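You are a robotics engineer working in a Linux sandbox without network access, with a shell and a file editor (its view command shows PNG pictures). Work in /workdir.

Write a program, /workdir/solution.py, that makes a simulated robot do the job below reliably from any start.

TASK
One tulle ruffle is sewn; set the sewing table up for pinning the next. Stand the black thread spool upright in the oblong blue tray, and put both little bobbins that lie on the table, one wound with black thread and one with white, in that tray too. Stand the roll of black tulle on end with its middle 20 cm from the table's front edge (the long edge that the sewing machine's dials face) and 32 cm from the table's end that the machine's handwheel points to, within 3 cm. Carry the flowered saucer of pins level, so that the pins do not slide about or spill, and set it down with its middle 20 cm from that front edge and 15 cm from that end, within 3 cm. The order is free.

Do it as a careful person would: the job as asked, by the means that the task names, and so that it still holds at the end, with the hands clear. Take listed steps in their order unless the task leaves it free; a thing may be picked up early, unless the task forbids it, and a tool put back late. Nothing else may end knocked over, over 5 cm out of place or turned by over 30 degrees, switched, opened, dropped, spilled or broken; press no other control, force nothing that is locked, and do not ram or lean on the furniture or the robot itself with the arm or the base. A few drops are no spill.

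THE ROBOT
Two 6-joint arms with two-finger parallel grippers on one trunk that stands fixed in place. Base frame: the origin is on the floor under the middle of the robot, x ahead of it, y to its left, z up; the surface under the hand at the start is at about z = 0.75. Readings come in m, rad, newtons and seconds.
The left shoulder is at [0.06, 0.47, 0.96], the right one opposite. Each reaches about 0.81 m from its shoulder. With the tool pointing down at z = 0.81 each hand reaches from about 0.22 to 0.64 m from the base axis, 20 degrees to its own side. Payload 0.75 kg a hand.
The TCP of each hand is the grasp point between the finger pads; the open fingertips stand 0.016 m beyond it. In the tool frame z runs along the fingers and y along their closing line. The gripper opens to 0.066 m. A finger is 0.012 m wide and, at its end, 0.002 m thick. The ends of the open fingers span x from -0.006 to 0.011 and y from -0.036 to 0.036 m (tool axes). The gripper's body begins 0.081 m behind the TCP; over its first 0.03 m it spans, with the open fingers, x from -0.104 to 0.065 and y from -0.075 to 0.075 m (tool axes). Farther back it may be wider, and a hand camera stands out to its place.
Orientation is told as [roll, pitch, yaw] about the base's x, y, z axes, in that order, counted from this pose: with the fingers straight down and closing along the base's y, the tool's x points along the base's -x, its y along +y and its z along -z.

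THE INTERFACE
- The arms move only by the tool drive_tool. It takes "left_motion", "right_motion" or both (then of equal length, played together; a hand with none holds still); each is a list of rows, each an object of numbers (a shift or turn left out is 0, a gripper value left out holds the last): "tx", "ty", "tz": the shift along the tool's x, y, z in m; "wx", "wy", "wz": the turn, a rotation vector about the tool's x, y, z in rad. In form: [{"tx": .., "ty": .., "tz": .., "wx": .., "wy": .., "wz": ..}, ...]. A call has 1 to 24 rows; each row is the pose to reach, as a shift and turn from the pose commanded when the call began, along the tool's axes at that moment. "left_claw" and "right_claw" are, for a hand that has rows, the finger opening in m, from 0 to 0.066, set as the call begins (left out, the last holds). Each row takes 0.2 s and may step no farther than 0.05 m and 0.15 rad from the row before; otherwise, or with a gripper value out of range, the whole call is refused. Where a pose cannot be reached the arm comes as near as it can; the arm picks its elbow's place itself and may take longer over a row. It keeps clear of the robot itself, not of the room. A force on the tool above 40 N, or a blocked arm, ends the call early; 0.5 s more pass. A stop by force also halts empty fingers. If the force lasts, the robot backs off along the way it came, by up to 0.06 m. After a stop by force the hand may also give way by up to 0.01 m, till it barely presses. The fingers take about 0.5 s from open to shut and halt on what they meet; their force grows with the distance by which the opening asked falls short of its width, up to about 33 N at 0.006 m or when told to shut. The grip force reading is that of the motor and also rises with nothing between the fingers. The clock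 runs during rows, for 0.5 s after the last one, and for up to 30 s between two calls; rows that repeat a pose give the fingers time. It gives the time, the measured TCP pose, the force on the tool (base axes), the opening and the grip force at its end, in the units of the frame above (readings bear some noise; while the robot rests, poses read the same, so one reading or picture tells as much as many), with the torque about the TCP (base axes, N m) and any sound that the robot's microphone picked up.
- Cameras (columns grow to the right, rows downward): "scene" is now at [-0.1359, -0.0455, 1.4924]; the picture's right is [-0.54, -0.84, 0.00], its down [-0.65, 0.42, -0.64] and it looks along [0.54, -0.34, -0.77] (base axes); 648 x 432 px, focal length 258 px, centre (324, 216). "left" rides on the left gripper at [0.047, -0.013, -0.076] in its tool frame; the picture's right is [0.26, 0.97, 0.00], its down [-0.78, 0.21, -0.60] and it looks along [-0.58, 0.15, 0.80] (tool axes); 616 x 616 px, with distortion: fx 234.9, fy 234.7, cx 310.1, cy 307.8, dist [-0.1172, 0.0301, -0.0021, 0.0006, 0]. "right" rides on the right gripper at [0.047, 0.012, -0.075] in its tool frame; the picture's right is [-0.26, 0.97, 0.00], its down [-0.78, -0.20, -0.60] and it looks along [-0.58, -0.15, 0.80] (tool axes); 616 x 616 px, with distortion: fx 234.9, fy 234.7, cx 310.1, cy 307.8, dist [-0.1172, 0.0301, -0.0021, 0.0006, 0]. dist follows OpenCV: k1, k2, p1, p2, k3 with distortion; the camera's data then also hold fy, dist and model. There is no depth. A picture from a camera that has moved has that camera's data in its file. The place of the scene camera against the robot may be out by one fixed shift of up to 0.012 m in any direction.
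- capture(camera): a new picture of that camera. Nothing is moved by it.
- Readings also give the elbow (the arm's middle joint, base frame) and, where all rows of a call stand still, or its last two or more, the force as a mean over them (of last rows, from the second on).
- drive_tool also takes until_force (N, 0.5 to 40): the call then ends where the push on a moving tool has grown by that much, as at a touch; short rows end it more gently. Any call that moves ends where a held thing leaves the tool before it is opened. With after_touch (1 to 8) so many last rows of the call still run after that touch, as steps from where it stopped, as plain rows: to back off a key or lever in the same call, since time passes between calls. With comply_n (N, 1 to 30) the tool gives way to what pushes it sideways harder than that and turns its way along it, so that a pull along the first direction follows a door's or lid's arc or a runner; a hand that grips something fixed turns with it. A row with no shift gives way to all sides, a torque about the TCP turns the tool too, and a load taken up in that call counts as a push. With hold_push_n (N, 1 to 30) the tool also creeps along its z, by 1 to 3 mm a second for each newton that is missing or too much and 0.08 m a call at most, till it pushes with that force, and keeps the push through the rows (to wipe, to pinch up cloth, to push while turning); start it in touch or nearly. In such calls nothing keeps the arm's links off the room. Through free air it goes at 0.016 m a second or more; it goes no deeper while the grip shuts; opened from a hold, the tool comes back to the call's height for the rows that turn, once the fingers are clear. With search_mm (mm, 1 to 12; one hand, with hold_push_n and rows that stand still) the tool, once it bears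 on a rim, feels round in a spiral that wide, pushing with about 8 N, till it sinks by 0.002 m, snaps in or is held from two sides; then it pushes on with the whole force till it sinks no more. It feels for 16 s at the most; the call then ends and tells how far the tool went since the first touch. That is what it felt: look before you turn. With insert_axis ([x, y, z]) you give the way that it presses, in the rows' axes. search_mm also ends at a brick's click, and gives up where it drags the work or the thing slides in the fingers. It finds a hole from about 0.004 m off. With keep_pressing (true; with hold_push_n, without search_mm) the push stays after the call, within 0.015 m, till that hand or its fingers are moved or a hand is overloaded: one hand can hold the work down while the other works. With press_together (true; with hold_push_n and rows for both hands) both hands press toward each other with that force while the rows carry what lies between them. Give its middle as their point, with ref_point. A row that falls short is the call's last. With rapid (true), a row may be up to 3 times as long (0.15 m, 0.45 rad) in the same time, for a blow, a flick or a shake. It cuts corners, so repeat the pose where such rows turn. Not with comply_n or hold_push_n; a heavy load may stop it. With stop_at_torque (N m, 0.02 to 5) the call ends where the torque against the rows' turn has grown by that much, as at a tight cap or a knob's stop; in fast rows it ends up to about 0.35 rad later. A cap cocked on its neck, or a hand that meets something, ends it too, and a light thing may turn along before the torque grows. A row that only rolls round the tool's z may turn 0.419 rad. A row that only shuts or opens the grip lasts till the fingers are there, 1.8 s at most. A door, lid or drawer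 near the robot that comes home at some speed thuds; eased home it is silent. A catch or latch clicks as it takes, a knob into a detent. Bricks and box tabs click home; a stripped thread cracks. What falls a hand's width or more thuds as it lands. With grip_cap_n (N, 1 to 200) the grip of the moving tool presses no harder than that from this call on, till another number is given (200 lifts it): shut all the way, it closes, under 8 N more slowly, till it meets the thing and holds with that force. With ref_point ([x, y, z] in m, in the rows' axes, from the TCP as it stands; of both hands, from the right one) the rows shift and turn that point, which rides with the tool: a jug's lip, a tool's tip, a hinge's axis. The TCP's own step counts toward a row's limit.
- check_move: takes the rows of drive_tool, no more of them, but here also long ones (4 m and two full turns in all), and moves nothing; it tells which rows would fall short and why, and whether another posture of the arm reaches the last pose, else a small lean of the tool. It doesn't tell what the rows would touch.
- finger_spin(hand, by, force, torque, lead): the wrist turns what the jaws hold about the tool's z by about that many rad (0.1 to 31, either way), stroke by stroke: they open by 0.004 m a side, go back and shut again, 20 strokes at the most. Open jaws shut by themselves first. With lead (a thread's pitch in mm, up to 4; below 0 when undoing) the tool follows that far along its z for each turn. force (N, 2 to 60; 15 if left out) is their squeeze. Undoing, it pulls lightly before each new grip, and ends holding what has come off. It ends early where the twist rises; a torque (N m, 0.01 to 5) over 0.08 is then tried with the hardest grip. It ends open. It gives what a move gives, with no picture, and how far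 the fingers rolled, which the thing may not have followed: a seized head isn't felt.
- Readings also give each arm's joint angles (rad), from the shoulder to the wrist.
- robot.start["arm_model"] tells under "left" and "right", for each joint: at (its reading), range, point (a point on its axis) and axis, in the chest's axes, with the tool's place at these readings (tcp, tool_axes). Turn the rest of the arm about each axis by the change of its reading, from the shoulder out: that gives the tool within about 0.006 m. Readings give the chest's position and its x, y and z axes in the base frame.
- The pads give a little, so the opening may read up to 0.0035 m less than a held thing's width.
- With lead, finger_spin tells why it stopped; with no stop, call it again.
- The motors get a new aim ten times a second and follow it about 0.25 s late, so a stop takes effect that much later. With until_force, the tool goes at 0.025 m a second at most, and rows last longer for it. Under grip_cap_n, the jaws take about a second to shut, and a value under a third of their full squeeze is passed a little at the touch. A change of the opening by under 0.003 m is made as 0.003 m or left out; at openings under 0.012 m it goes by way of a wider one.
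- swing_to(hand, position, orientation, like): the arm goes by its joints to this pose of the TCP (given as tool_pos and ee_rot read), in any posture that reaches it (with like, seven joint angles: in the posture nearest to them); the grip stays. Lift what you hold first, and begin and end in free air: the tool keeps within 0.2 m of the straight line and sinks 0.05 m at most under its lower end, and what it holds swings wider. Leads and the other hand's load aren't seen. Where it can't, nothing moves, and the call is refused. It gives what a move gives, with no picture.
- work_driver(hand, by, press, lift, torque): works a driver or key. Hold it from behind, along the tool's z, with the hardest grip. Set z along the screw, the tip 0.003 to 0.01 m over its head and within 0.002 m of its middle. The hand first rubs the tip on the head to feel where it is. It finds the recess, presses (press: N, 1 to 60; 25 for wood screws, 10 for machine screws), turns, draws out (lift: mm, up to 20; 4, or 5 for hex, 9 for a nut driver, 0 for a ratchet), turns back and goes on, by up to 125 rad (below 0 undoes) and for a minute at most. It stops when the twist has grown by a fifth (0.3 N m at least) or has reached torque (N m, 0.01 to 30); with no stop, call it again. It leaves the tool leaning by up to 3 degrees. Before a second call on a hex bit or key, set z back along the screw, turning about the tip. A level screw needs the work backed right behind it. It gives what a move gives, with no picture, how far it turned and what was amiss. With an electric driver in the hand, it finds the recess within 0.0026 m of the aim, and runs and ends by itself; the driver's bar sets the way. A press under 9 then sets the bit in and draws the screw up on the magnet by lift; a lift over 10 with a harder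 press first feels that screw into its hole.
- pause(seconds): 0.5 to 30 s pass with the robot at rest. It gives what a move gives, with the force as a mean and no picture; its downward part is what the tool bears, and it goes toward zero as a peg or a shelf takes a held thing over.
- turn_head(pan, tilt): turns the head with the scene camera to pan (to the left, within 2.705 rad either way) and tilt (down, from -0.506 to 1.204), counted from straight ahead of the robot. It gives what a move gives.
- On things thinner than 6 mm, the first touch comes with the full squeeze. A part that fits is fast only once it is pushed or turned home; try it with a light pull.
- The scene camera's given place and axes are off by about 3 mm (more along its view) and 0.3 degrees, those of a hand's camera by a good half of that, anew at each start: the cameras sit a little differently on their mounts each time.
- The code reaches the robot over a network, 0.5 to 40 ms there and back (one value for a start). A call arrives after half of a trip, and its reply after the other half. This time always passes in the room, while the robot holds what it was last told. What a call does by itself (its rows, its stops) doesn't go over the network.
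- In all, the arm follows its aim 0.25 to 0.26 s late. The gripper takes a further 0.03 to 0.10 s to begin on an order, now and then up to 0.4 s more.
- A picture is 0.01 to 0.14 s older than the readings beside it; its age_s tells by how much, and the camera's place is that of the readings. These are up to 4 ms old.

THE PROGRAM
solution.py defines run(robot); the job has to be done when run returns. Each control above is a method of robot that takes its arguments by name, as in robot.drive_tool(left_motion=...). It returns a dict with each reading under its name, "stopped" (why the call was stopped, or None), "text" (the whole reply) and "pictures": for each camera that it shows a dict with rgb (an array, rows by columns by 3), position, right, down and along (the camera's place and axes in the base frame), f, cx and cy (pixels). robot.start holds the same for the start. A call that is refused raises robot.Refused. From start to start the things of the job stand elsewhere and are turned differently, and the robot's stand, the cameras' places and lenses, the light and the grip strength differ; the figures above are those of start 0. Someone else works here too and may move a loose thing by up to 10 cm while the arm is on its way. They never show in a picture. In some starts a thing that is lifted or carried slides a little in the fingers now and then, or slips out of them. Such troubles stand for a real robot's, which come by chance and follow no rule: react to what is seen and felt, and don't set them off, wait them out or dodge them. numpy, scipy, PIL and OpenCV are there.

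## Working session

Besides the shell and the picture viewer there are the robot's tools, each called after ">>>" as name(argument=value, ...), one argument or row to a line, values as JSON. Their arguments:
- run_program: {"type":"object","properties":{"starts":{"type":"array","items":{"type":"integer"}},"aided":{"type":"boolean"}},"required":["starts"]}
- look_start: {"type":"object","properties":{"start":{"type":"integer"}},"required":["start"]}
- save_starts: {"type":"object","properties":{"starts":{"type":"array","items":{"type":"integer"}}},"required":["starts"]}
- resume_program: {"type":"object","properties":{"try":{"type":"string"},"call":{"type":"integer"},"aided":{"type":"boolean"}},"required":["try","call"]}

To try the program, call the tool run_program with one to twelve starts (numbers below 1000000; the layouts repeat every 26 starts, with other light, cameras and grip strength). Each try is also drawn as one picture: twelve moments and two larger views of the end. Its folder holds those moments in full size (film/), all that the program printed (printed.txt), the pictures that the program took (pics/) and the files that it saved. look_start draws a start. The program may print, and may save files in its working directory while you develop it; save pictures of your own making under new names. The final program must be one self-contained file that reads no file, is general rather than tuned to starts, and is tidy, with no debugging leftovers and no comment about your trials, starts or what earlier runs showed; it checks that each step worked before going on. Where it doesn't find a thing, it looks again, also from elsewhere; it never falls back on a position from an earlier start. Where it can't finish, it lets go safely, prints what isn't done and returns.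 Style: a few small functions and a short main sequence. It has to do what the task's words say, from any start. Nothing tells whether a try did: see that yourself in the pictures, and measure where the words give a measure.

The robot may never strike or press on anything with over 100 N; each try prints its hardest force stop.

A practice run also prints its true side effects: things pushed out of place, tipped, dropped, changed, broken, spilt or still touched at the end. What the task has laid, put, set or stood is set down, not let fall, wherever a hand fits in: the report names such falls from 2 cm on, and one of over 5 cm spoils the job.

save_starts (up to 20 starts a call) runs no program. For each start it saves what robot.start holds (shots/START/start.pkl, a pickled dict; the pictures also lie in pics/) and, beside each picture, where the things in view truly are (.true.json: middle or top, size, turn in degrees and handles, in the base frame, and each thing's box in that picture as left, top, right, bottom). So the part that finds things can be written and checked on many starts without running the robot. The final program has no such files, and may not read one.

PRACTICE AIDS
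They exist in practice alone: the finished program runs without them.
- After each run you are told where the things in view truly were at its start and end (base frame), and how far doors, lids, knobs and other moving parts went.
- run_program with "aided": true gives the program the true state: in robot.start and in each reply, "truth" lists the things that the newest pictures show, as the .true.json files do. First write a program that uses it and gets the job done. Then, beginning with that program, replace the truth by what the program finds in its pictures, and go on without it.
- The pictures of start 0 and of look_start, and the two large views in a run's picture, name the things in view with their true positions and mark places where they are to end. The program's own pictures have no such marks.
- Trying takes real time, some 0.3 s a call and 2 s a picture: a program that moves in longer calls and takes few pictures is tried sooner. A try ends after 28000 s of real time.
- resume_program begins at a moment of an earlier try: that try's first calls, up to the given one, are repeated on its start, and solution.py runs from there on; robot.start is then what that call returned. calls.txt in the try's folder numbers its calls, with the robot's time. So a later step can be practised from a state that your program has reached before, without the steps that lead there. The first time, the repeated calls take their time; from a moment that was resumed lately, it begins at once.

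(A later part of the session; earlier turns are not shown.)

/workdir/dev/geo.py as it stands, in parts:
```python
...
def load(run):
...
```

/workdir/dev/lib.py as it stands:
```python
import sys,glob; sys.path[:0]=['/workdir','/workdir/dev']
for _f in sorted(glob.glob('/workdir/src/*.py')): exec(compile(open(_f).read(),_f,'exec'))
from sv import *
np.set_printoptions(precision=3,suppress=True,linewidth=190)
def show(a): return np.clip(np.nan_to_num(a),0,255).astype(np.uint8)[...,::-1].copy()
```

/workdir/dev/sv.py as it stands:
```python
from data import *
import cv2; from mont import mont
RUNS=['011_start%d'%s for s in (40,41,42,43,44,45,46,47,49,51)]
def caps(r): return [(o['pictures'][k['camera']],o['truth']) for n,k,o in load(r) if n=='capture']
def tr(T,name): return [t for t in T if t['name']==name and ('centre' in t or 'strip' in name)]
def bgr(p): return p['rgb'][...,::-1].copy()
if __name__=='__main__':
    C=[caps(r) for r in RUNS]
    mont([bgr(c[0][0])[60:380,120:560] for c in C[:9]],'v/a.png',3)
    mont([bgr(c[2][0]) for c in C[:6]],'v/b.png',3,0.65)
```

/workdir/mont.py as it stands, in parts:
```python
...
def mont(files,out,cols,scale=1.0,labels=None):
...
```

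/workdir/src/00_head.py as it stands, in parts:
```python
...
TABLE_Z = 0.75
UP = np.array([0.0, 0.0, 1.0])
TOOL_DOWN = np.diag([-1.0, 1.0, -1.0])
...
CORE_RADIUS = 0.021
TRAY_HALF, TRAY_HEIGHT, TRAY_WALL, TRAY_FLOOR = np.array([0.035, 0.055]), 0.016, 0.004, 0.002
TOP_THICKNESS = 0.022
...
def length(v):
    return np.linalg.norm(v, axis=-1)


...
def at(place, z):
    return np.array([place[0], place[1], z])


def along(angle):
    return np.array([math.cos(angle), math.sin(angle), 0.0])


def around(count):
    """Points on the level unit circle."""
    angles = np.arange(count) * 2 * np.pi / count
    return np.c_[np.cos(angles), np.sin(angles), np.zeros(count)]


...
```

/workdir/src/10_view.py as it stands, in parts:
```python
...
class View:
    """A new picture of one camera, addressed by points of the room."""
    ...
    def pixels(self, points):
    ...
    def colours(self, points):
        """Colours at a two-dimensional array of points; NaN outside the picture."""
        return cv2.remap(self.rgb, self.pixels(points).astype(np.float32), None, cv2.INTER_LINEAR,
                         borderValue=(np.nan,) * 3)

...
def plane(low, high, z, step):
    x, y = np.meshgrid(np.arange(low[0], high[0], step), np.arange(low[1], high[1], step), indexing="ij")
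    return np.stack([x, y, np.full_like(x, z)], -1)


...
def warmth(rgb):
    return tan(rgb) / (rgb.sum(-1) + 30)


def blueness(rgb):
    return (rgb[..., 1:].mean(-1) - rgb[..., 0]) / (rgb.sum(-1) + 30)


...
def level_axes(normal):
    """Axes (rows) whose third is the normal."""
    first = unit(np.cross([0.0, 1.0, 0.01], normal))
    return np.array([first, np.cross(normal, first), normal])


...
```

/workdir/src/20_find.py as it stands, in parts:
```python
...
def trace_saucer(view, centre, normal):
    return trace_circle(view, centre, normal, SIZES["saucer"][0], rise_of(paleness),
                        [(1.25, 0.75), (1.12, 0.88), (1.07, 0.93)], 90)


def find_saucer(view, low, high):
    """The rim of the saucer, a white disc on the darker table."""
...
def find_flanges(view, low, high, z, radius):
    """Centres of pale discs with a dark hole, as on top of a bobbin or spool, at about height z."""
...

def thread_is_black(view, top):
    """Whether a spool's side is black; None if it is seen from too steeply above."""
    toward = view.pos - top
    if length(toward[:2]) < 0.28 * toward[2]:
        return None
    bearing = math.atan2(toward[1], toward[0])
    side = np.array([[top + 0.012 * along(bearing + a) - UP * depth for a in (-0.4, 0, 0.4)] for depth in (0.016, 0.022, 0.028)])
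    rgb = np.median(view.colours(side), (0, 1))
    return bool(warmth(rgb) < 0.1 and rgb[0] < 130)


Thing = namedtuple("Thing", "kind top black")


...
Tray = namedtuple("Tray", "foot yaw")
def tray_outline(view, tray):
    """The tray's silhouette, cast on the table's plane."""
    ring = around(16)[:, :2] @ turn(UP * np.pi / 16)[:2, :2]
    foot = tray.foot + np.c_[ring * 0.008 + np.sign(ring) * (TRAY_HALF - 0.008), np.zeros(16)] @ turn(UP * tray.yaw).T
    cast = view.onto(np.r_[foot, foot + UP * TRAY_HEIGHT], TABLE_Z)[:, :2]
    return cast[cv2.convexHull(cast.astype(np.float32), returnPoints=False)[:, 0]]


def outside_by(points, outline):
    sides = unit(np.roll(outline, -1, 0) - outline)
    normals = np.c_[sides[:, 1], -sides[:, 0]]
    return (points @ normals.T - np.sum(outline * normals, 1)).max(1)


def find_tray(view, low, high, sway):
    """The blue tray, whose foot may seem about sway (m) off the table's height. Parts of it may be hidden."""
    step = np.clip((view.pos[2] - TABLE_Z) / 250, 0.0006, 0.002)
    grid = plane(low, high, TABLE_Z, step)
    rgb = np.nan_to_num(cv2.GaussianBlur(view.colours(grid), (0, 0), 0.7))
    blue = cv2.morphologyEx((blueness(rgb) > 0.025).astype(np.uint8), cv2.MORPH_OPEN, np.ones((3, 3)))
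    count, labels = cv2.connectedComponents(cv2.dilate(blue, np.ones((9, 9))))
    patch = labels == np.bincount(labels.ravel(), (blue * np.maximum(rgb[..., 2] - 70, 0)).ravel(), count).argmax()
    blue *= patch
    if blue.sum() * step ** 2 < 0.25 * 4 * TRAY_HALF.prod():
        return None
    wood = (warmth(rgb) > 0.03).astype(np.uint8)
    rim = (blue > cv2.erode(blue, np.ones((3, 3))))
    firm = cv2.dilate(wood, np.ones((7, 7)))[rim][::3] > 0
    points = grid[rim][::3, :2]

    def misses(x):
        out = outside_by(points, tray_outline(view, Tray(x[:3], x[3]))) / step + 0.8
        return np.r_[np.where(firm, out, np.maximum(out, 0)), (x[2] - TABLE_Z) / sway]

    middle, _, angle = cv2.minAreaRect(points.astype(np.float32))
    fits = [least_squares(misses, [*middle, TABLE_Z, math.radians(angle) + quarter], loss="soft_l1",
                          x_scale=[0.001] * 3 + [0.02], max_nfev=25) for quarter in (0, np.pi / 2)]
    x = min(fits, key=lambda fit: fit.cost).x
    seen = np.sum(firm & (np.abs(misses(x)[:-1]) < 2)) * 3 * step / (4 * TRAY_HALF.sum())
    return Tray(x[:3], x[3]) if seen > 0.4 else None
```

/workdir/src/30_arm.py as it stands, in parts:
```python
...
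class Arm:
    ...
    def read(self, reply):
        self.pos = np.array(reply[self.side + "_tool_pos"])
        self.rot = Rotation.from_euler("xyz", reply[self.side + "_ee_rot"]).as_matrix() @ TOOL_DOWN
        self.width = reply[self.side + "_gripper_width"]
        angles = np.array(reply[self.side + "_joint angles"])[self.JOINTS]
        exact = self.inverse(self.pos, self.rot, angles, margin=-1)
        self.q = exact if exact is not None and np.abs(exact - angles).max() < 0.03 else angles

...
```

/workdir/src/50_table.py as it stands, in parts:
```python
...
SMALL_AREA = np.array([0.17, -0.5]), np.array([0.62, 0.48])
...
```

View /workdir/v/a.png

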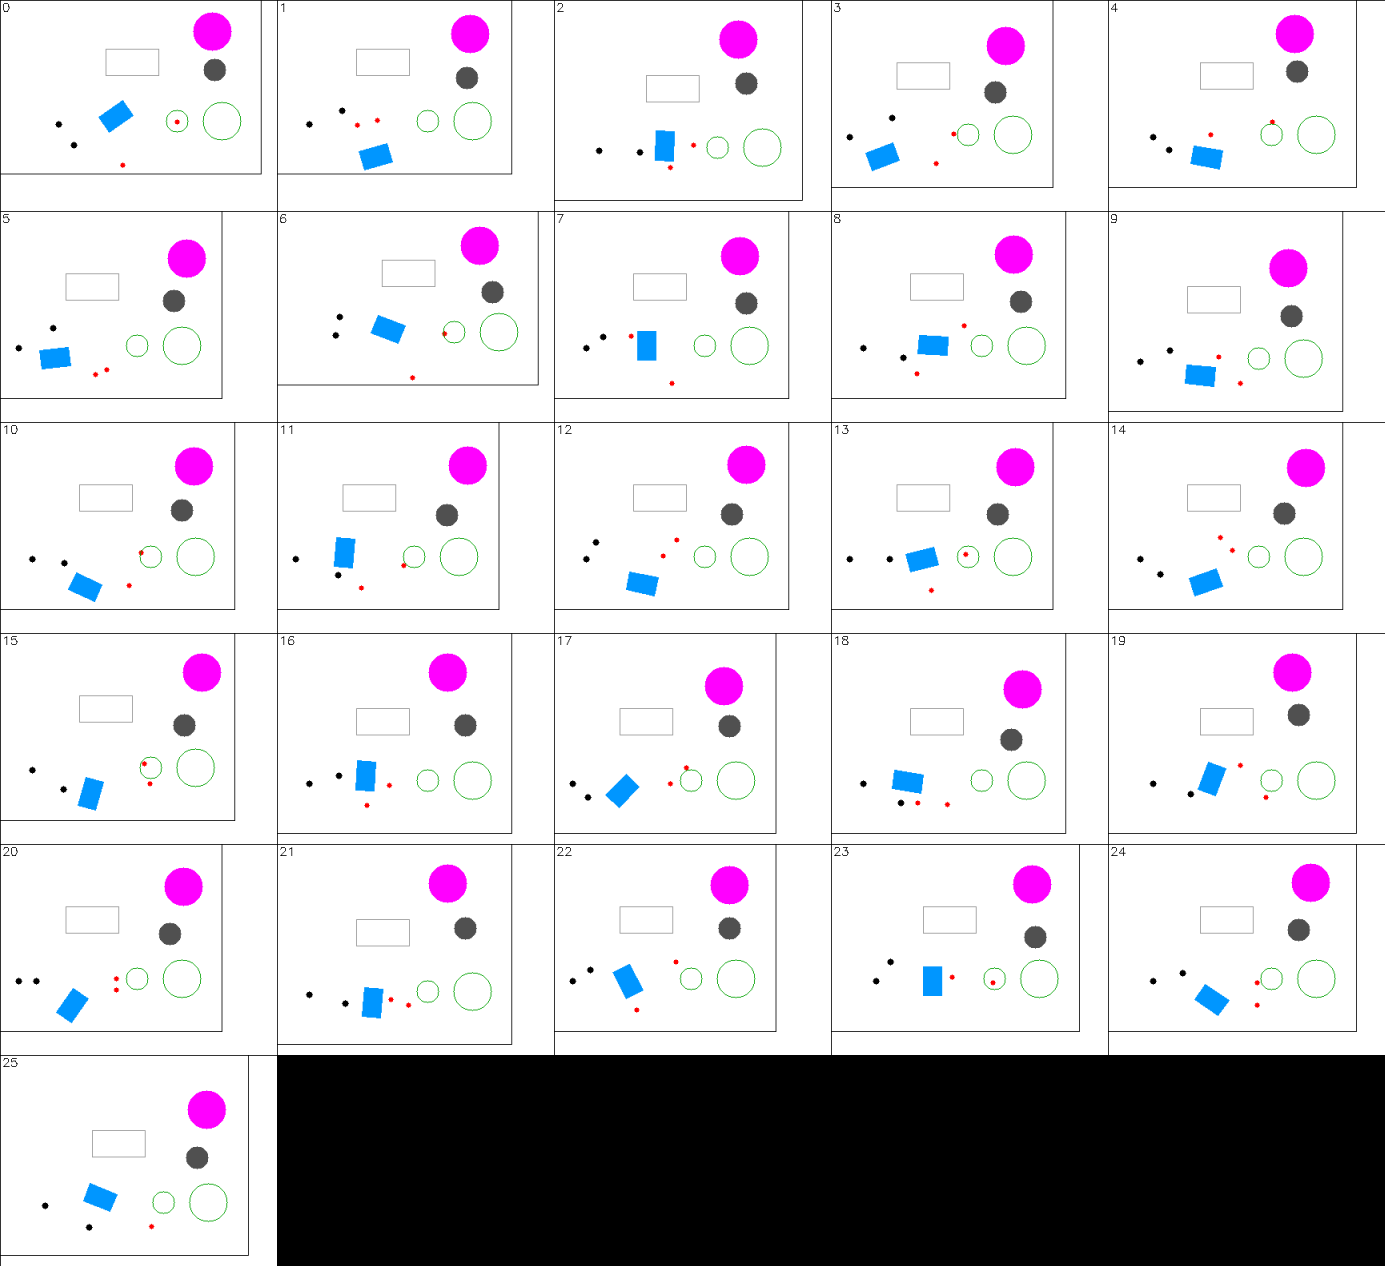

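```bash
cd /workdir && ls runs; cat dev/e6.py dev/e7.py dev/e8.py; cat runs/008_start0/printed.txt | cut -c1-220 | head -40
```

```text
003_start0
004_start0
005_start0
006_start19
006_start2
006_start25
006_start37
007_start0
008_start0
009_start16
009_start3
010_start19
011_start40
011_start41
011_start42
011_start43
011_start44
011_start45
011_start46
011_start47
011_start49
011_start51
012_start45
013_start45
VERB=False
def run(robot):
    robot=Rec(robot)
    try: main(robot)
    finally: dump()
def main(robot):
    rng=np.random.default_rng(int(abs(robot.start['right_tool_pos'][1])*1e4))
    L=Arm(robot,'left');Rr=Arm(robot,'right')
    L.move([0.3,0.45,1.0],tool_rot(0,0)); 
    for a,poses in ((Rr,[([0.30,-0.45,0.9],0,0,0),([0.33,-0.3,0.86],30,0,0),([0.33,-0.1,0.86],50,5,0),([0.3,0.05,0.86],65,15,0),([0.3,-0.1,1.0],50,10,0),([0.56,-0.4,1.0],10,12,0),([0.68,-0.44,0.99],45,55,90),([0.5,-0.5,0.99],60,55,90),([0.36,-0.5,0.86],75,58,90),([0.36,-0.5,1.0],0,0,0)]),
                    (L,[([0.30,0.3,0.9],-30,0,0),([0.33,0.15,0.87],-50,0,0),([0.3,0.0,0.87],-60,5,0),([0.3,-0.07,0.87],-65,20,0),([0.28,0.0,0.89],-170,15,0)])):
        for p,h,l,s in poses:
            R=tool_rot(D(h),D(l),D(s))
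            if a.move(p,R) is None: continue
            q0=a.K.ik(a.cp,a.cR,a.q[J]); qc=q0.copy()
            for i in range(14):
                qc=q0+rng.uniform(-1,1,6)*[0.025,0.05,0.04,0.04,0.05,0.04]
                p1,R1=a.K.fk(qc)[:2]
                a.move(p1,R1,step=0.008,turn=0.03,hold=1)
def run(robot):
    D=math.radians
    rng=np.random.default_rng(int(abs(robot.start['right_tool_pos'][1])*1e4))
    L,R=Arm(robot,'left'),Arm(robot,'right')
    def park(a):
        p=np.array([0.27,0.55*a.sign,1.02]); r=tool_axes(a.bearing(p),0); a.swing(p,r,a.inverse(p,r,a.q))
    park(L); park(R)
    for a in (R,L):
        for i in range(5):
            p=np.array([rng.uniform(0.25,0.42),-a.sign*rng.uniform(-0.25,0.03),1.0]); r=tool_axes(a.bearing(p)+rng.uniform(-1,1),rng.uniform(0,0.2))
            if a.inverse(p,r,a.q) is None: continue
            s=''
            for d,st in (([0,0,0],.022),([0,0,-.06],.015),(np.r_[rng.normal(0,.01,2),-.03],.008),(np.r_[rng.normal(0,.003,2),-0.015],.005),(np.r_[rng.normal(0,.003,3)],.005),([0,0,0],.005),([0,0,0.03],.008),([0.03,a.sign*0.1,0],.015),([0,0,-0.03],.008)):
                p=p+d; a.glide(p,r,st); s+=' %s/%.1f'%(np.round((a.pos-p)*1e3).astype(int),np.degrees(length(turn_between(a.rot,r))))
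            print(a.side[0],s)
            a.glide(at(p,1.0))
        park(a)
    for x,h,l in ((0.23,0,0),(0.215,0,0),(0.2,0,0),(0.2,0,-15),(0.2,90,0),(0.22,90,0),(0.24,90,0),(0.2,0,-25)):
        p=np.array([x,-0.2,0.77]); r=tool_axes(D(h),D(l)); pos,rot,_=R.forward(R.aim)
        rows=[]
        for pp in (np.array([0.3,-0.2,1.0]),at(p,0.95),p):
            rows.append(dict(zip(("tx", "ty", "tz", "wx", "wy", "wz"),np.r_[(pp-pos)@rot,turn_between(rot,r)@rot].tolist())))
        o=robot.check_move(right_motion=rows); print(x,h,l,{k:v for k,v in o.items() if k!='truth'})
def run(robot):
    D=math.radians
    L,R=Arm(robot,'left'),Arm(robot,'right')
    def park(a):
        p=np.array([0.25,0.56*a.sign,1.02]); r=tool_axes(a.bearing(p),0); a.swing(p,r,a.inverse(p,r,a.q))
    def look(a,p,h,l):
        try: a.glide(np.array(p),tool_axes(D(h),D(l)),0.035)
        except Setback as e: print(e,p)
        robot.capture(camera=a.side)
    park(R); park(L)
    robot.turn_head(pan=-0.35,tilt=0.85); robot.capture(camera='scene')
    roll=np.array(truth('tulle roll')[0]['centre'])
    look(L,[0.33,0.33,0.95],-70,-10)
    robot.turn_head(pan=0.9,tilt=0.75); robot.capture(camera='scene')
    look(L,[0.27,0.12,0.95],-15,-10)
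    L.glide(np.array([0.3,0.4,1.02]),tool_axes(0,0),0.035); park(L)
    look(R,[0.32,-0.30,0.96],70,-10)
    look(R,[0.28,-0.08,0.96],15,-10)
    h=np.degrees(R.bearing(roll))
    look(R,[roll[0]-0.01,roll[1],1.0],h,12)
    look(R,at(roll,0.945)+along(D(h+90))*0.028,h,12)
    R.glide(R.pos+UP*0.06); park(R)
['stopped', 'text', 'clock', 'left_tool_pos', 'left_ee_rot', 'left_wrist_force', 'left_ft_torque', 'left_gripper_width', 'left_finger_force', 'left_joint angles', 'left_elbow', 'right_tool_pos', 'right_ee_rot', 'right_wr
right swing t 67.6 cmd [ 0.5  -0.42  0.98] err mm [ -0.5   1.5 -16.3] deg [-0.6  2.6  0.3] F [17.   1.2  0.6] None
   >> [([0.759, -0.386, 0.764], 0, [0.75, 0.778])] tcp [ 0.4995 -0.4185  0.9637] pitch 67.6 0.066 [17.   1.2  0.6]
   >> [([0.759, -0.386, 0.764], 0, [0.75, 0.778])] tcp [ 0.6596 -0.4808  0.8568] pitch 39.3 0.0242 [-17.1   5.7   3.3]
   >> [([0.759, -0.386, 0.764], 0, [0.75, 0.778])] tcp [ 0.6838 -0.4585  0.7962] pitch 37.9 0.0242 [ 1.7  0.2 -2.5]
   >> [([0.759, -0.386, 0.764], 0, [0.75, 0.778])] tcp [ 0.6971 -0.4525  0.8005] pitch 37.5 0.0242 [-19.4   2.1   6.2]
   >> [([0.759, -0.386, 0.764], 0, [0.75, 0.778])] tcp [ 0.7024 -0.4423  0.7807] pitch 37.8 0.0242 [-19.8   2.3   7.7]
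   >> [([0.759, -0.386, 0.764], 0, [0.75, 0.778])] tcp [ 0.7096 -0.4363  0.7757] pitch 37.6 0.0242 [-21.1   0.8   7.7]
   >> [([0.758, -0.383, 0.768], 6, [0.743, 0.792])] tcp [ 0.7113 -0.4359  0.7772] pitch 37.2 0.0031 [-18.1   2.    8.8]
   >> [([0.758, -0.383, 0.768], 6, [0.743, 0.793])] tcp [ 0.7115 -0.4358  0.7773] pitch 37.2 0.0031 [-15.4   1.3   6.9]
   >> [([0.758, -0.384, 0.767], 5, [0.744, 0.79])] tcp [ 0.7109 -0.4361  0.7764] pitch 37.6 0.0034 [12.3 -1.6 -4.6]
   >> [([0.755, -0.383, 0.767], 5, [0.744, 0.789])] tcp [ 0.7082 -0.4359  0.7779] pitch 38.2 0.0034 [20.8 -2.7 -9.9]
   >> [([0.753, -0.383, 0.768], 7, [0.744, 0.793])] tcp [ 0.7071 -0.4357  0.7859] pitch 38.6 0.0025 [ 23.7  -3.5 -11.8]
   >> [([0.751, -0.383, 0.773], 10, [0.742, 0.803])] tcp [ 0.7058 -0.4357  0.7931] pitch 39.0 0.0025 [ 23.5  -4.1 -13.4]
   >> [([0.751, -0.384, 0.781], 10, [0.75, 0.812])] tcp [ 0.7055 -0.4359  0.8027] pitch 39.4 0.0025 [ 12.7  -1.9 -11.7]
   >> [([0.751, -0.384, 0.781], 10, [0.75, 0.813])] tcp [ 0.7055 -0.4359  0.8027] pitch 39.4 0.0025 [ 12.7  -1.9 -11.7]
   >> [([0.642, -0.391, 0.796], 10, [0.766, 0.826])] tcp [ 0.6065 -0.4505  0.8153] pitch 38.5 0.0025 [ 18.2  -3.1 -12.1]
   >> [([0.53, -0.403, 0.807], 9, [0.779, 0.835])] tcp [ 0.5039 -0.4675  0.8249] pitch 37.7 0.0025 [ 14.3  -2.3 -11.1]
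   >> [([0.414, -0.419, 0.816], 8, [0.79, 0.843])] tcp [ 0.3994 -0.4867  0.8321] pitch 36.9 0.0025 [ 11.1  -4.4 -12.4]
   >> [([0.414, -0.419, 0.816], 8, [0.79, 0.843])] tcp [ 0.3994 -0.4867  0.8321] pitch 36.9 0.0025 [ 11.1  -4.4 -12.4]
   >> [([0.414, -0.42, 0.816], 9, [0.789, 0.843])] tcp [ 0.3995 -0.4877  0.8319] pitch 36.9 0.0025 [ 3.2 -1.8  0.2]
   >> [([0.415, -0.421, 0.811], 10, [0.784, 0.838])] tcp [ 0.4003 -0.4884  0.8266] pitch 37.0 0.0025 [ 0.  -0.3  5.3]
   >> [([0.415, -0.42, 0.804], 10, [0.777, 0.831])] tcp [ 0.4002 -0.4881  0.8196] pitch 37.0 0.0025 [-0.1 -0.5  4.5]
   >> [([0.414, -0.42, 0.794], 10, [0.768, 0.821])] tcp [ 0.399  -0.4873  0.8101] pitch 37.0 0.0025 [-2.1  1.5  5.6]
   >> [([0.413, -0.419, 0.787], 10, [0.76, 0.814])] tcp [ 0.3983 -0.487   0.8022] pitch 37.0 0.0025 [-3.   1.8  5.9]
   >> [([0.412, -0.418, 0.779], 9, [0.752, 0.806])] tcp [ 0.3973 -0.4863  0.7944] pitch 36.9 0.0025 [-6.6  3.7  5.7]
   >> [([0.411, -0.418, 0.771], 9, [0.744, 0.798])] tcp [ 0.3964 -0.4858  0.7862] pitch 36.8 0.0025 [-8.   5.1  6.6]
   >> [([0.413, -0.421, 0.766], 3, [0.746, 0.785])] tcp [ 0.3976 -0.487   0.7861] pitch 36.9 0.0198 [-7.3  4.7  6.6]
   >> [([0.412, -0.421, 0.764], 0, [0.75, 0.778])] tcp [ 0.3825 -0.5293  0.8104] pitch 36.3 0.0195 [ -1.    2.7 -10. ]
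   >> [([0.412, -0.421, 0.764], 0, [0.75, 0.778])] tcp [ 0.3844 -0.532   0.9302] pitch 36.3 0.0195 [ 0.   1.6 -7.9]
```

```bash
cd /workdir && python3 - <<'E'
import re
s=open('src/20_find.py').read()
a=s.index('def thread_is_black'); b=s.index('Thing = namedtuple')
s=s[:a]+'''def thread_is_black(view, top):
    """Whether a spool's side is black; None if it is seen from too steeply above."""
    toward = view.pos - top
    if length(toward[:2]) < 0.28 * toward[2]:
        return None
    bearing = math.atan2(toward[1], toward[0])
    side = np.array([[top + 0.012 * along(bearing + a) - UP * depth for a in (-0.4, 0, 0.4)] for depth in (0.016, 0.022, 0.028)])
    flange = np.median(view.colours(top + 0.009 * around(8)[None]))
    rgb = np.median(view.colours(side), (0, 1)) / flange
    return bool(rgb.max() < 0.6 and np.ptp(rgb) < 0.17)


'''+s[b:]
a=s.index('def find_tray(')
s=s[:a]+'''def tray_rim(view, low, high, step):
    """Points round the largest blue patch, and which of them border on the wood of the table."""
    grid = plane(low, high, TABLE_Z, step)
    rgb = np.nan_to_num(cv2.GaussianBlur(view.colours(grid), (0, 0), 0.7))
    blue = cv2.morphologyEx((blueness(rgb) > 0.025).astype(np.uint8), cv2.MORPH_OPEN, np.ones((3, 3)))
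    count, labels = cv2.connectedComponents(cv2.dilate(blue, np.ones((9, 9))))
    blue *= labels == np.bincount(labels.ravel(), (blue * np.maximum(rgb[..., 2] - 70, 0)).ravel(), count).argmax()
    rim = blue > cv2.erode(blue, np.ones((3, 3)))
    by_wood = cv2.dilate((warmth(rgb) > 0.03).astype(np.uint8), np.ones((7, 7))) > 0
    return grid[rim][::3, :2], by_wood[rim][::3]


def find_tray(view, low, high, guess=None):
    """The blue tray; None if too little of it shows. Near a guess, one of its corners is enough."""
    step = np.clip((view.pos[2] - TABLE_Z) / 250, 0.0006, 0.002)
    points, firm = tray_rim(view, low, high, step)
    if firm.sum() < 12:
        return None

    def misses(x):
        out = outside_by(points, tray_outline(view, Tray(at(x, TABLE_Z), x[2]))) + 0.8 * step
        return np.where(firm, out, np.maximum(out, 0))

    def fitted(start, pull):
        return least_squares(lambda x: np.r_[misses(x) / 0.001, (x - start) * pull], start, loss="soft_l1",
                             x_scale=[0.001, 0.001, 0.02], max_nfev=25)

    def shows(x, share):
        good = np.abs(misses(x)) < 0.004
        return good.mean() > 0.8 and np.sum(good & firm) * 3 * step > share * 4 * TRAY_HALF.sum()

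    if guess:
        x = fitted(np.r_[guess.foot[:2], guess.yaw], (200, 200, 60)).x
        if shows(x, 0.15) and length(x[:2] - guess.foot[:2]) < 0.03 and abs(x[2] - guess.yaw) < 0.2:
            return Tray(at(x, TABLE_Z), x[2])
    middle, _, angle = cv2.minAreaRect(points.astype(np.float32))
    x = min((fitted(np.r_[middle, math.radians(angle + quarter)], 0) for quarter in (0, 90)), key=lambda fit: fit.cost).x
    yaw = guess.yaw + math.remainder(x[2] - guess.yaw, np.pi) if guess else x[2]
    return Tray(at(x, TABLE_Z), yaw) if shows(x, 0.45) else None
'''
open('src/20_find.py','w').write(s)
s=open('src/00_head.py').read()
s=s.replace('0.016, 0.004, 0.002','0.016, 0.004, 0.004')
open('src/00_head.py','w').write(s)
E
cat > dev/t11.py <<'E'
from lib import *
import time
rng=np.random.default_rng(0)
def ttray(T):
    t=tr(T,'bobbin tray'); return Tray(at(t[0]['centre'],0.75),math.radians(t[0]['yaw'])) if t else None
L=load('012_start45'); t0=ttray(L[15][2]['truth'])
for i,(n,k,o) in enumerate(L):
    if n!='capture' or k['camera']=='scene': continue
    s=k['camera']; p=np.array(o[s+'_tool_pos'])
    if length((p-t0.foot)[:2])>0.13 or p[2]>0.9: continue
    v=View(o['pictures'][s]); out=[]
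    for j in range(3):
        g=Tray(t0.foot+np.r_[rng.normal(0,0.01,2),0],t0.yaw+rng.normal(0,0.04)); t=time.time()
        r=find_tray(v,p[:2]-0.2,p[:2]+0.2,g)
        out.append('None' if r is None else '%s %.0f'%(np.round((r.foot-t0.foot)[:2]*1e3).astype(int),np.degrees(r.yaw-t0.yaw)))
    print(i,s[0],np.round((p-t0.foot)*1e3).astype(int),out,'%.2f'%(time.time()-t))
errs=[]
for r in RUNS:
    p,T=caps(r)[0]; t0=ttray(T); f=find_tray(View(p),*SMALL_AREA); print(r,None if f is None else (np.round((f.foot-t0.foot)*1e3),round(np.degrees(math.remainder(f.yaw-t0.yaw,np.pi)))))
# thread colour
vals=[]
for run in RUNS+['012_start45']:
    for i,(n,k,o) in enumerate(load(run)):
        if n!='capture' or k['camera']=='scene': continue
        v=View(o['pictures'][k['camera']]); S=tr(o['truth'],'thread spool')
        for top in find_flanges(v,*SMALL_AREA,0.805,0.0135):
            t=min(S,key=lambda t:length(np.array(t['centre'][:2])-top[:2]),default=None)
            if t is None or length(np.array(t['centre'][:2])-top[:2])>0.04: continue
            toward=v.pos-top
            if length(toward[:2])<0.28*toward[2]: continue
            b=math.atan2(toward[1],toward[0]); side=np.array([[top + 0.012 * along(b + a) - UP * depth for a in (-0.4, 0, 0.4)] for depth in (0.016, 0.022, 0.028)])
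            rgb=np.median(v.colours(side),(0,1))/np.median(v.colours(top+0.009*around(8)[None]))
            vals.append((t['yaw']==-90,rgb.max(),np.ptp(rgb),run,i))
for y in (True,False):
    V=[v for v in vals if v[0]==y]; A=np.array([v[1:3] for v in V]); print('yellow' if y else 'black',len(V),np.percentile(A,[0,5,50,95,100],axis=0).T)
    print([(round(v[1],2),round(v[2],2),*v[3:]) for v in V if (v[1]<0.6 and v[2]<0.17)==y])
E
python3 dev/t11.py
```

```text
15 r [ 22  21 129] ['[ 6 -4] 0', '[ 6 -4] 0', '[ 6 -4] 0'] 0.18
19 r [  54 -112   86] ['None', 'None', 'None'] 0.22
21 r [  55 -112   42] ['None', 'None', 'None'] 0.26
23 r [  50 -110   39] ['None', 'None', 'None'] 0.28
25 r [  50 -109   20] ['None', 'None', 'None'] 0.27
31 r [-56  48  54] ['None', 'None', 'None'] 0.32
35 r [-58  49 102] ['[11 -5] 0', '[11 -5] 0', '[11 -5] 0'] 0.20
38 r [-24  10  56] ['[3 2] -0', '[3 2] 0', '[3 2] 0'] 0.20
40 r [-25   5  93] ['[6 1] 1', '[6 1] 1', '[6 1] 1'] 0.22
44 r [38 -3 54] ['[ 3 -1] 0', '[ 3 -1] 0', '[ 3 -1] 0'] 0.19
49 r [-23  20  60] ['[ 6 -2] -1', '[ 6 -2] -1', '[ 6 -2] -1'] 0.19
62 r [ 13  11 132] ['[ 8 -5] 0', '[ 8 -5] 0', '[ 8 -5] 0'] 0.15
64 r [  4   9 129] ['[10 -6] -0', '[10 -6] -0', '[10 -6] 0'] 0.10
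66 r [ 24  -2 131] ['[ 7 -3] 0', '[ 7 -3] -0', '[ 7 -3] -0'] 0.09
70 r [-78  41  85] ['[14 -5] 2', '[14 -5] 2', '[14 -5] 2'] 0.19
72 r [-78  38  39] ['None', 'None', 'None'] 0.28
74 r [-82  39  39] ['None', 'None', 'None'] 0.35
76 r [-85  41  19] ['None', 'None', 'None'] 0.32
82 r [ -2  14 132] ['[ 8 -5] 0', '[ 8 -5] 0', '[ 8 -5] 0'] 0.14
86 r [-72  53  85] ['[ 8 -3] 2', '[ 8 -3] 2', '[ 8 -3] 2'] 0.20
88 r [-75  55  41] ['None', 'None', 'None'] 0.33
90 r [-80  55  38] ['None', 'None', 'None'] 0.32
92 r [-79  58  20] ['None', 'None', 'None'] 0.28
94 r [-81  54  15] ['None', 'None', 'None'] 0.28
100 r [-16  44 131] ['[ 6 -4] -0', '[ 6 -4] -0', '[ 6 -4] -0'] 0.12
104 r [-82  57  85] ['None', 'None', 'None'] 0.27
109 r [ 14   8 131] ['[ 8 -5] -0', '[ 8 -5] 0', '[ 8 -5] 0'] 0.09
124 r [-23   7  54] ['[3 2] 0', '[3 2] 0', '[3 2] 0'] 0.19
126 r [-23   6  93] ['[6 1] 0', '[6 1] 0', '[6 1] -0'] 0.14
130 r [40 -2 57] ['[ 3 -1] 1', '[ 3 -1] 1', '[ 3 -1] 1'] 0.18
135 r [-23  22  58] ['[ 6 -1] -2', '[ 6 -1] -2', '[ 6 -1] -2'] 0.22
143 r [ 13  10 131] ['[ 5 -5] 1', '[ 5 -5] 1', '[ 5 -5] 1'] 0.12
145 r [  1  10 131] ['[10 -6] 0', '[10 -6] 0', '[10 -6] 0'] 0.11
147 r [ 25  -1 130] ['[ 7 -3] -0', '[ 7 -3] -0', '[ 7 -3] -0'] 0.22
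184 l [-49  70 126] ['None', 'None', 'None'] 0.17
187 l [ 22  -3 131] ['[-2  8] -0', '[-2  8] -0', '[-2  8] -0'] 0.10
189 l [ 11  15 129] ['[-3  9] -0', '[-3  9] -1', '[-3  9] -0'] 0.12
191 l [  4  -3 130] ['[-3  6] -0', '[-3  6] -0', '[-3  6] -0'] 0.12
225 r [-51  67 127] ['[ 7 -5] -0', '[ 7 -5] -0', '[ 7 -5] -0'] 0.12
227 r [-49  80 127] ['[ 6 -5] -1', '[ 6 -5] -1', '[ 5 -5] -0'] 0.15
229 r [-53  79  72] ['[ 3 -3] 0', '[ 3 -3] 0', '[ 3 -3] 0'] 0.22
231 r [-53  83  36] ['[ 0 -2] 1', '[ 0 -2] 1', '[ 0 -2] 1'] 0.23
011_start40 None
011_start41 None
011_start42 None
011_start43 None
011_start44 None
011_start45 None
011_start46 None
011_start47 None
011_start49 None
011_start51 None/workdir/src/20_find.py:81: RuntimeWarning: divide by zero encountered in divide
  return length(rgb - face) / length(face)
/workdir/src/20_find.py:81: RuntimeWarning: invalid value encountered in divide
  return length(rgb - face) / length(face)
numpy/lib/_function_base_impl.py:1305: RuntimeWarning: invalid value encountered in subtract
  out[tuple(slice1)] = (f[tuple(slice4)] - f[tuple(slice2)]) / (2. * ax_dx)
numpy/lib/_function_base_impl.py:1334: RuntimeWarning: invalid value encountered in subtract
  out[tuple(slice1)] = (f[tuple(slice2)] - f[tuple(slice3)]) / dx_n
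/workdir/src/10_view.py:103: RuntimeWarning: invalid value encountered in multiply
  weights = np.maximum(slope - 0.7 * slope[i], 0) * (np.abs(np.arange(60) - i) < 8)
Traceback (most recent call last):
  File "/workdir/dev/t11.py", line 26, in <module>
    for top in find_flanges(v,*SMALL_AREA,0.805,0.0135):
               ~~~~~~~~~~~~^^^^^^^^^^^^^^^^^^^^^^^^^^^^
  File "/workdir/src/20_find.py", line 92, in find_flanges
    circle = best_circle([trace_circle(view, spot, UP, radius, change_from_face, [(0.55, 2.0), (0.6, 1.4)])], view, z, 0.7)
                          ~~~~~~~~~~~~^^^^^^^^^^^^^^^^^^^^^^^^^^^^^^^^^^^^^^^^^^^^^^^^^^^^^^^^^^^^^^^^^^^^^
  File "/workdir/src/10_view.py", line 137, in trace_circle
    centre, facing, miss = fit_circle(view, edge, guess, normal, radius)
                           ~~~~~~~~~~^^^^^^^^^^^^^^^^^^^^^^^^^^^^^^^^^^^
  File "/workdir/src/10_view.py", line 121, in fit_circle
    x = least_squares(lambda x: np.r_[misses(x), 3 * x[3:]], x, loss="cauchy", f_scale=scale,
        ~~~~~~~~~~~~~^^^^^^^^^^^^^^^^^^^^^^^^^^^^^^^^^^^^^^^^^^^^^^^^^^^^^^^^^^^^^^^^^^^^^^^^
ValueError: Initial guess is outside of provided bounds
```

```bash
cd /workdir && sed -i 's|return length(rgb - face) / length(face)|return length(rgb - face) / (length(face) + 1)|' src/20_find.py && cat > dev/t12.py <<'E'
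from lib import *
def ttray(T):
    t=tr(T,'bobbin tray'); return Tray(at(t[0]['centre'],0.75),math.radians(t[0]['yaw'])) if t else None
for r in RUNS:
    p,T=caps(r)[0]; t0=ttray(T); v=View(p); pts,firm=tray_rim(v,*SMALL_AREA,0.002)
    def m(x): 
        out=outside_by(pts,tray_outline(v,Tray(at(x,.75),x[2])))+0.0016; return np.where(firm,out,np.maximum(out,0))
    x=least_squares(lambda x:m(x)/0.001,np.r_[t0.foot[:2],t0.yaw],loss='soft_l1').x
    print(r,len(pts),firm.sum(),np.percentile(m(x),[5,25,50,75,95])*1e3,(x[:2]-t0.foot[:2])*1e3,(np.abs(m(x))<0.004).mean(),4*TRAY_HALF.sum())
E
python3 dev/t12.py
```

```text
Traceback (most recent call last):
  File "/workdir/dev/t12.py", line 8, in <module>
    x=least_squares(lambda x:m(x)/0.001,np.r_[t0.foot[:2],t0.yaw],loss='soft_l1').x
                                              ^^^^^^^
AttributeError: 'NoneType' object has no attribute 'foot'
```

```bash
cd /workdir && cat dev/t8.py; python3 - <<'E'
import sys; sys.path.insert(0,'dev')
from lib import *
for p,T in caps(RUNS[0])[:3]: print(p['rgb'].shape,p['position'],[t['name'] for t in T])
E
```

```text
from lib import *
import time
A=[];out=[]; t0=time.time(); n=0
for name,pic,T,o,cn in items(sys.argv[1].split(','),shots=[],runs=['006_start2','006_start19','006_start25','006_start37']+RUNS):
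    t=tr(T,'bobbin tray')
    if not t: continue
    v=View(pic); c=np.array(t[0]['centre']); uv=v.pixels(c); d=length(c-v.pos)
    if cn=='scene' or (uv[1]<330 and 60<uv[0]<556 and uv[1]>40 and d<0.33):
        f=find_tray(v,*((c-0.15,c+0.15,0.008) if cn!='scene' else ((0.18,-0.4),(0.6,0.45),0.0005))); n+=1
        im=show(v.colours(plane(c-0.09,c+0.09,0.75,0.0012)))
        if f is not None:
            cv2.polylines(im,[((tray_outline(v,f)-c[:2]+0.09)/0.0012*16)[:,::-1].astype(np.int32)],True,(0,255,0),1,cv2.LINE_AA,4)
            e=np.r_[(f.foot-c+[0,0,.008])*1e3,(np.degrees(f.yaw)-t[0]['yaw']+90)%180-90]; out.append(e)
        A.append((im,'none' if f is None else '%d %d %d|%d'%tuple(e)))
print(n,len(out),(time.time()-t0)/n); print(np.percentile(out,[0,10,50,90,100],axis=0))
mont([a for a,b in A[:45]],'v/a.png',9,1,[b for a,b in A])
(432, 648, 3) [-0.126 -0.03   1.495] ['thread spool', 'bobbin tray', 'wound bobbin', 'wound bobbin', 'tulle roll', 'sewing table front strip', 'flowered saucer', 'thread spool']
(616, 616, 3) [0.305 0.358 1.032] ['thread spool', 'bobbin tray', 'wound bobbin', 'wound bobbin', 'tulle roll', 'sewing table front strip', 'flowered saucer', 'thread spool', 'bobbin tray', 'gathered tulle ruffle']
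(432, 648, 3) [-0.15   0.072  1.504] ['thread spool', 'bobbin tray', 'wound bobbin', 'wound bobbin', 'tulle roll', 'sewing table front strip', 'flowered saucer', 'thread spool', 'bobbin tray', 'gathered tulle ruffle']
```

```bash
cd /workdir && sed -i 's|p,T=caps(r)\[0\]; t0=ttray(T)|p,T=caps(r)[0]; t0=ttray(sum((c[1] for c in caps(r)),[]))|' dev/t12.py dev/t11.py && python3 dev/t12.py
```

```text
011_start40 69 69 [-8.557 -5.286 -2.681 -1.385 -0.396] [ 6.842 -0.157] 0.6376811594202898 0.36
011_start41 68 62 [-6.785 -4.628 -2.343 -1.283  0.   ] [0.337 7.831] 0.6617647058823529 0.36
011_start42 61 61 [-5.78  -3.821 -2.257 -0.947 -0.059] [ 9.686 -0.163] 0.7540983606557377 0.36
011_start43 76 76 [-6.864 -4.831 -3.635 -1.877 -0.452] [-1.071  3.151] 0.5526315789473685 0.36
011_start44 64 64 [-7.781 -5.905 -3.214 -1.232 -0.152] [17.321 -0.325] 0.578125 0.36
011_start45 70 70 [-6.989 -4.564 -3.395 -2.078 -1.053] [10.691  0.767] 0.6571428571428571 0.36
011_start46 76 71 [-6.899 -4.746 -2.857 -1.735  0.   ] [ 6.48  -5.749] 0.6973684210526315 0.36
011_start47 62 62 [-7.102 -4.023 -1.818 -0.854 -0.022] [6.247 2.122] 0.7419354838709677 0.36
011_start49 62 61 [-9.43  -4.321 -2.663 -1.199 -0.236] [-2.157  0.408] 0.6774193548387096 0.36
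011_start51 69 69 [-9.841 -6.332 -4.013 -1.75  -0.476] [1.997 2.174] 0.4927536231884058 0.36
```

```bash
cd /workdir && python3 - <<'E'
s=open('src/20_find.py').read()
s=s.replace('''    step = np.clip((view.pos[2] - TABLE_Z) / 250, 0.0006, 0.002)
    points, firm''','''    blur = (view.pos[2] - TABLE_Z) / 220
    step = np.clip(blur, 0.0006, 0.002)
    points, firm''').replace('+ 0.8 * step\n','+ blur\n').replace('np.abs(misses(x)) < 0.004','np.abs(misses(x)) < 0.0035 + blur')
open('src/20_find.py','w').write(s)
E
python3 dev/t11.py | tail -22
```

```text
189 l [ 11  15 129] ['[-3  9] -0', '[-3  9] -1', '[-3  9] -0'] 0.11
191 l [  4  -3 130] ['[-3  6] 0', '[-3  6] 0', '[-3  6] 0'] 0.11
225 r [-51  67 127] ['[ 7 -5] -0', '[ 7 -5] -0', '[ 7 -5] -0'] 0.12
227 r [-49  80 127] ['[ 5 -5] -1', '[ 5 -5] -1', '[ 5 -5] -1'] 0.10
229 r [-53  79  72] ['[ 3 -3] 0', '[ 3 -3] 0', '[ 3 -3] 0'] 0.20
231 r [-53  83  36] ['[ 0 -2] 1', '[ 0 -2] 1', '[ 0 -2] 1'] 0.21
011_start40 (array([ 7., -0.,  0.]), 2)
011_start41 (array([2., 9., 0.]), 0)
011_start42 (array([ 8., -0.,  0.]), 0)
011_start43 (array([-1.,  5.,  0.]), 1)
011_start44 (array([18.,  1.,  0.]), -3)
011_start45 (array([9., 1., 0.]), 0)
011_start46 (array([ 8., -5.,  0.]), 0)
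011_start47 (array([4., 4., 0.]), -1)
011_start49 (array([ 3., -0.,  0.]), -1)
011_start51 (array([2., 3., 0.]), -6)
yellow 40 [[0.429 0.521 0.623 0.747 1.254]
 [0.253 0.333 0.44  0.516 0.62 ]]
[]
black 47 [[0.063 0.077 0.206 0.262 0.506]
 [0.004 0.008 0.027 0.051 0.064]]
[]
```

```bash
cd /workdir && cat > dev/t13.py <<'E'
from lib import *
L=load('008_start0'); ims=[]
for i,(n,k,o) in enumerate(L):
    if n!='capture' or k['camera']!='right': continue
    v=View(o['pictures']['right']); t=tr(o['truth'],'flowered saucer')[0]; c=np.array(t['centre'])+UP*0.014
    pos=np.array(o['right_tool_pos']); rot=Rotation.from_euler('xyz',o['right_ee_rot']).as_matrix()@TOOL_DOWN
    f=find_saucer(v,c[:2]-0.15,c[:2]+0.15); g=trace_saucer(v,c,UP)
    print(i,pos,'tilt',t['tilt'],'find',f and ((f.centre-c)*1e3).round(1),f and np.degrees(f.normal[:2]).round(1),f and round(f.share,2),'| trace',((g.centre-c)*1e3).round(1),np.degrees(g.normal[:2]).round(1),round(g.share,2),'tool',((g.centre-pos)@rot*1e3).round(1))
    im=show(v.rgb); cv2.polylines(im,[(v.pixels(g.centre+0.074*around(60)@level_axes(g.normal))*16).astype(np.int32)],True,(0,255,0),1,cv2.LINE_AA,4); ims.append(im)
mont(ims[:8],'v/a.png',4,0.5)
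E
rm v/a.png; python3 dev/t13.py
```

```text
5 [ 0.66  -0.481  0.857] tilt 0 find [ 2.4 -9.9  6.7] [-0.4 -1.7] 0.89 | trace [ 2.4 -9.9  6.7] [-0.4 -1.7] 0.89 tool [-13.4  27.8 147.7]
11 [ 0.684 -0.459  0.796] tilt 0 find [  1.2 -10.    5.5] [-0.3 -1.7] 0.79 | trace [  1.2 -10.    5.6] [-0.3 -1.7] 0.79 tool [-9.7 50.5 85.2]
13 [ 0.697 -0.453  0.8  ] tilt 0 find [ 0.6 -9.4  5.7] [-0.2 -1.5] 0.83 | trace [ 0.7 -9.3  5.6] [-0.3 -1.5] 0.83 tool [-3.4 38.2 77.5]
15 [ 0.702 -0.442  0.781] tilt 0 find [ 0.4 -9.1  5.3] [-0.3 -1.7] 0.8 | trace [ 0.5 -9.1  5.2] [-0.2 -1.7] 0.81 tool [-6.7 47.2 56.8]
17 [ 0.71  -0.436  0.776] tilt 0 find [ 0.4 -9.   5.1] [-0.3 -1.6] 0.78 | trace [ 0.4 -9.   5.1] [-0.3 -1.6] 0.78 tool [-5.8 45.2 46.6]
19 [ 0.711 -0.436  0.777] tilt 6 find [45.9 47.  -8.1] [-5.3  8.7] 0.62 | trace [ 0.4 -7.4  4.1] [-5.5  1.3] 0.79 tool [-0.7 46.7 46.8]
21 [ 0.712 -0.436  0.777] tilt 6 find [48.8 47.6 -8. ] [-4.5  8.8] 0.67 | trace [ 0.7 -7.1  3.8] [-5.3  1.1] 0.76 tool [-0.7 46.4 47.2]
23 [ 0.711 -0.436  0.776] tilt 5 find [37.7 45.5 -7.8] [-6.9  7.7] 0.61 | trace [ 0.5 -7.   4.3] [-5.2 -0.1] 0.76 tool [-0.5 47.1 46.6]
25 [ 0.708 -0.436  0.778] tilt 5 find [11.7 -2.1  7.1] [-0.7  4.4] 0.51 | trace [ 0.5 -7.6  4.5] [-3.8  1. ] 0.8 tool [-0.5 46.5 46.8]
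27 [ 0.707 -0.436  0.786] tilt 7 find [ 1.  -6.4  5.7] [0.2 5.6] 0.78 | trace [ 0.9 -6.5  5.8] [0.2 5.7] 0.77 tool [ 0.2 42.5 50.2]
29 [ 0.706 -0.436  0.793] tilt 10 find [ 0.7 -6.5  5.6] [2.4 8.1] 0.77 | trace [ 0.8 -6.5  5.6] [2.4 8.1] 0.78 tool [ 0.5 40.6 51. ]
31 [ 0.706 -0.436  0.803] tilt 10 find None None None | trace [ 1.1 -5.8  6.6] [3.  8.3] 0.81 tool [ 0.2 40.7 51.4]
34 [ 0.607 -0.451  0.815] tilt 10 find None None None | trace [ 2.8 -3.8  3.5] [0.5 8.1] 0.77 tool [ 1.1 40.6 54. ]
36 [ 0.504 -0.468  0.825] tilt 9 find None None None | trace [-1.2 -0.7  2.7] [2.2 4.5] 0.42 tool [ 5.3 40.7 54.8]
38 [ 0.399 -0.487  0.832] tilt 8 find [  2.9  22.1 -38.3] [10.3 13. ] 0.44 | trace [ 2.3  1.9 -1. ] [-3.6  5.7] 0.69 tool [ 2.1 40.5 59.1]
41 [ 0.4   -0.488  0.832] tilt 9 find None None None | trace [ 2.2  2.9 -2.2] [-4.3  5.9] 0.64 tool [ 2.2 40.3 60.5]
43 [ 0.4   -0.488  0.827] tilt 10 find [  3.6  66.  -39.8] [-6.  -1.6] 0.51 | trace [ 2.1  3.8 -2.6] [-5.   6.1] 0.64 tool [ 2.3 40.7 60.9]
45 [ 0.4   -0.488  0.82 ] tilt 10 find [  3.2  62.3 -36.9] [-7.1 -0.9] 0.51 | trace [ 2.   2.7 -2.3] [-5.1  6.1] 0.69 tool [ 2.2 40.7 60.4]
47 [ 0.399 -0.487  0.81 ] tilt 10 find [  1.7  57.3 -23. ] [-10.2   7.3] 0.58 | trace [ 1.7  1.2 -0.7] [-4.6  6.5] 0.74 tool [ 1.6 40.2 57.9]
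49 [ 0.398 -0.487  0.802] tilt 10 find [  3.2  28.2 -22.4] [-1.5  1.1] 0.42 | trace [ 2.3  2.9 -1.9] [-3.9  4.1] 0.44 tool [ 2.  41.4 60. ]
51 [ 0.397 -0.486  0.794] tilt 9 find [ 2.   1.8 -1.8] [-4.5  6.2] 0.7 | trace [ 2.   1.8 -1.9] [-4.5  6.2] 0.72 tool [ 2.  40.6 59.5]
53 [ 0.396 -0.486  0.786] tilt 9 find [ 1.8 -0.3 -0.8] [-4.5  6.7] 0.73 | trace [ 2.   2.  -2.4] [-4.5  6.2] 0.66 tool [ 1.9 40.1 59.6]
55 [ 0.398 -0.487  0.786] tilt 3 find [ 2.8 -5.3  1.7] [1.5 2.2] 0.8 | trace [ 2.8 -5.3  1.8] [1.4 2.2] 0.8 tool [-1.7 34.6 53.2]
57 [ 0.383 -0.529  0.81 ] tilt 0 find [ 4.9 -7.5  2.3] [ 0.1 -0.8] 0.84 | trace [ 4.9 -7.5  2.3] [ 0.2 -0.9] 0.84 tool [ -7.4  38.8 103.4]
59 [ 0.384 -0.532  0.93 ] tilt 0 find [ 4.9 -6.3  5.9] [-0.1 -1. ] 0.86 | trace [ 4.9 -6.3  5.9] [-0.1 -1. ] 0.86 tool [ -5.8 -52.9 174.9]
```

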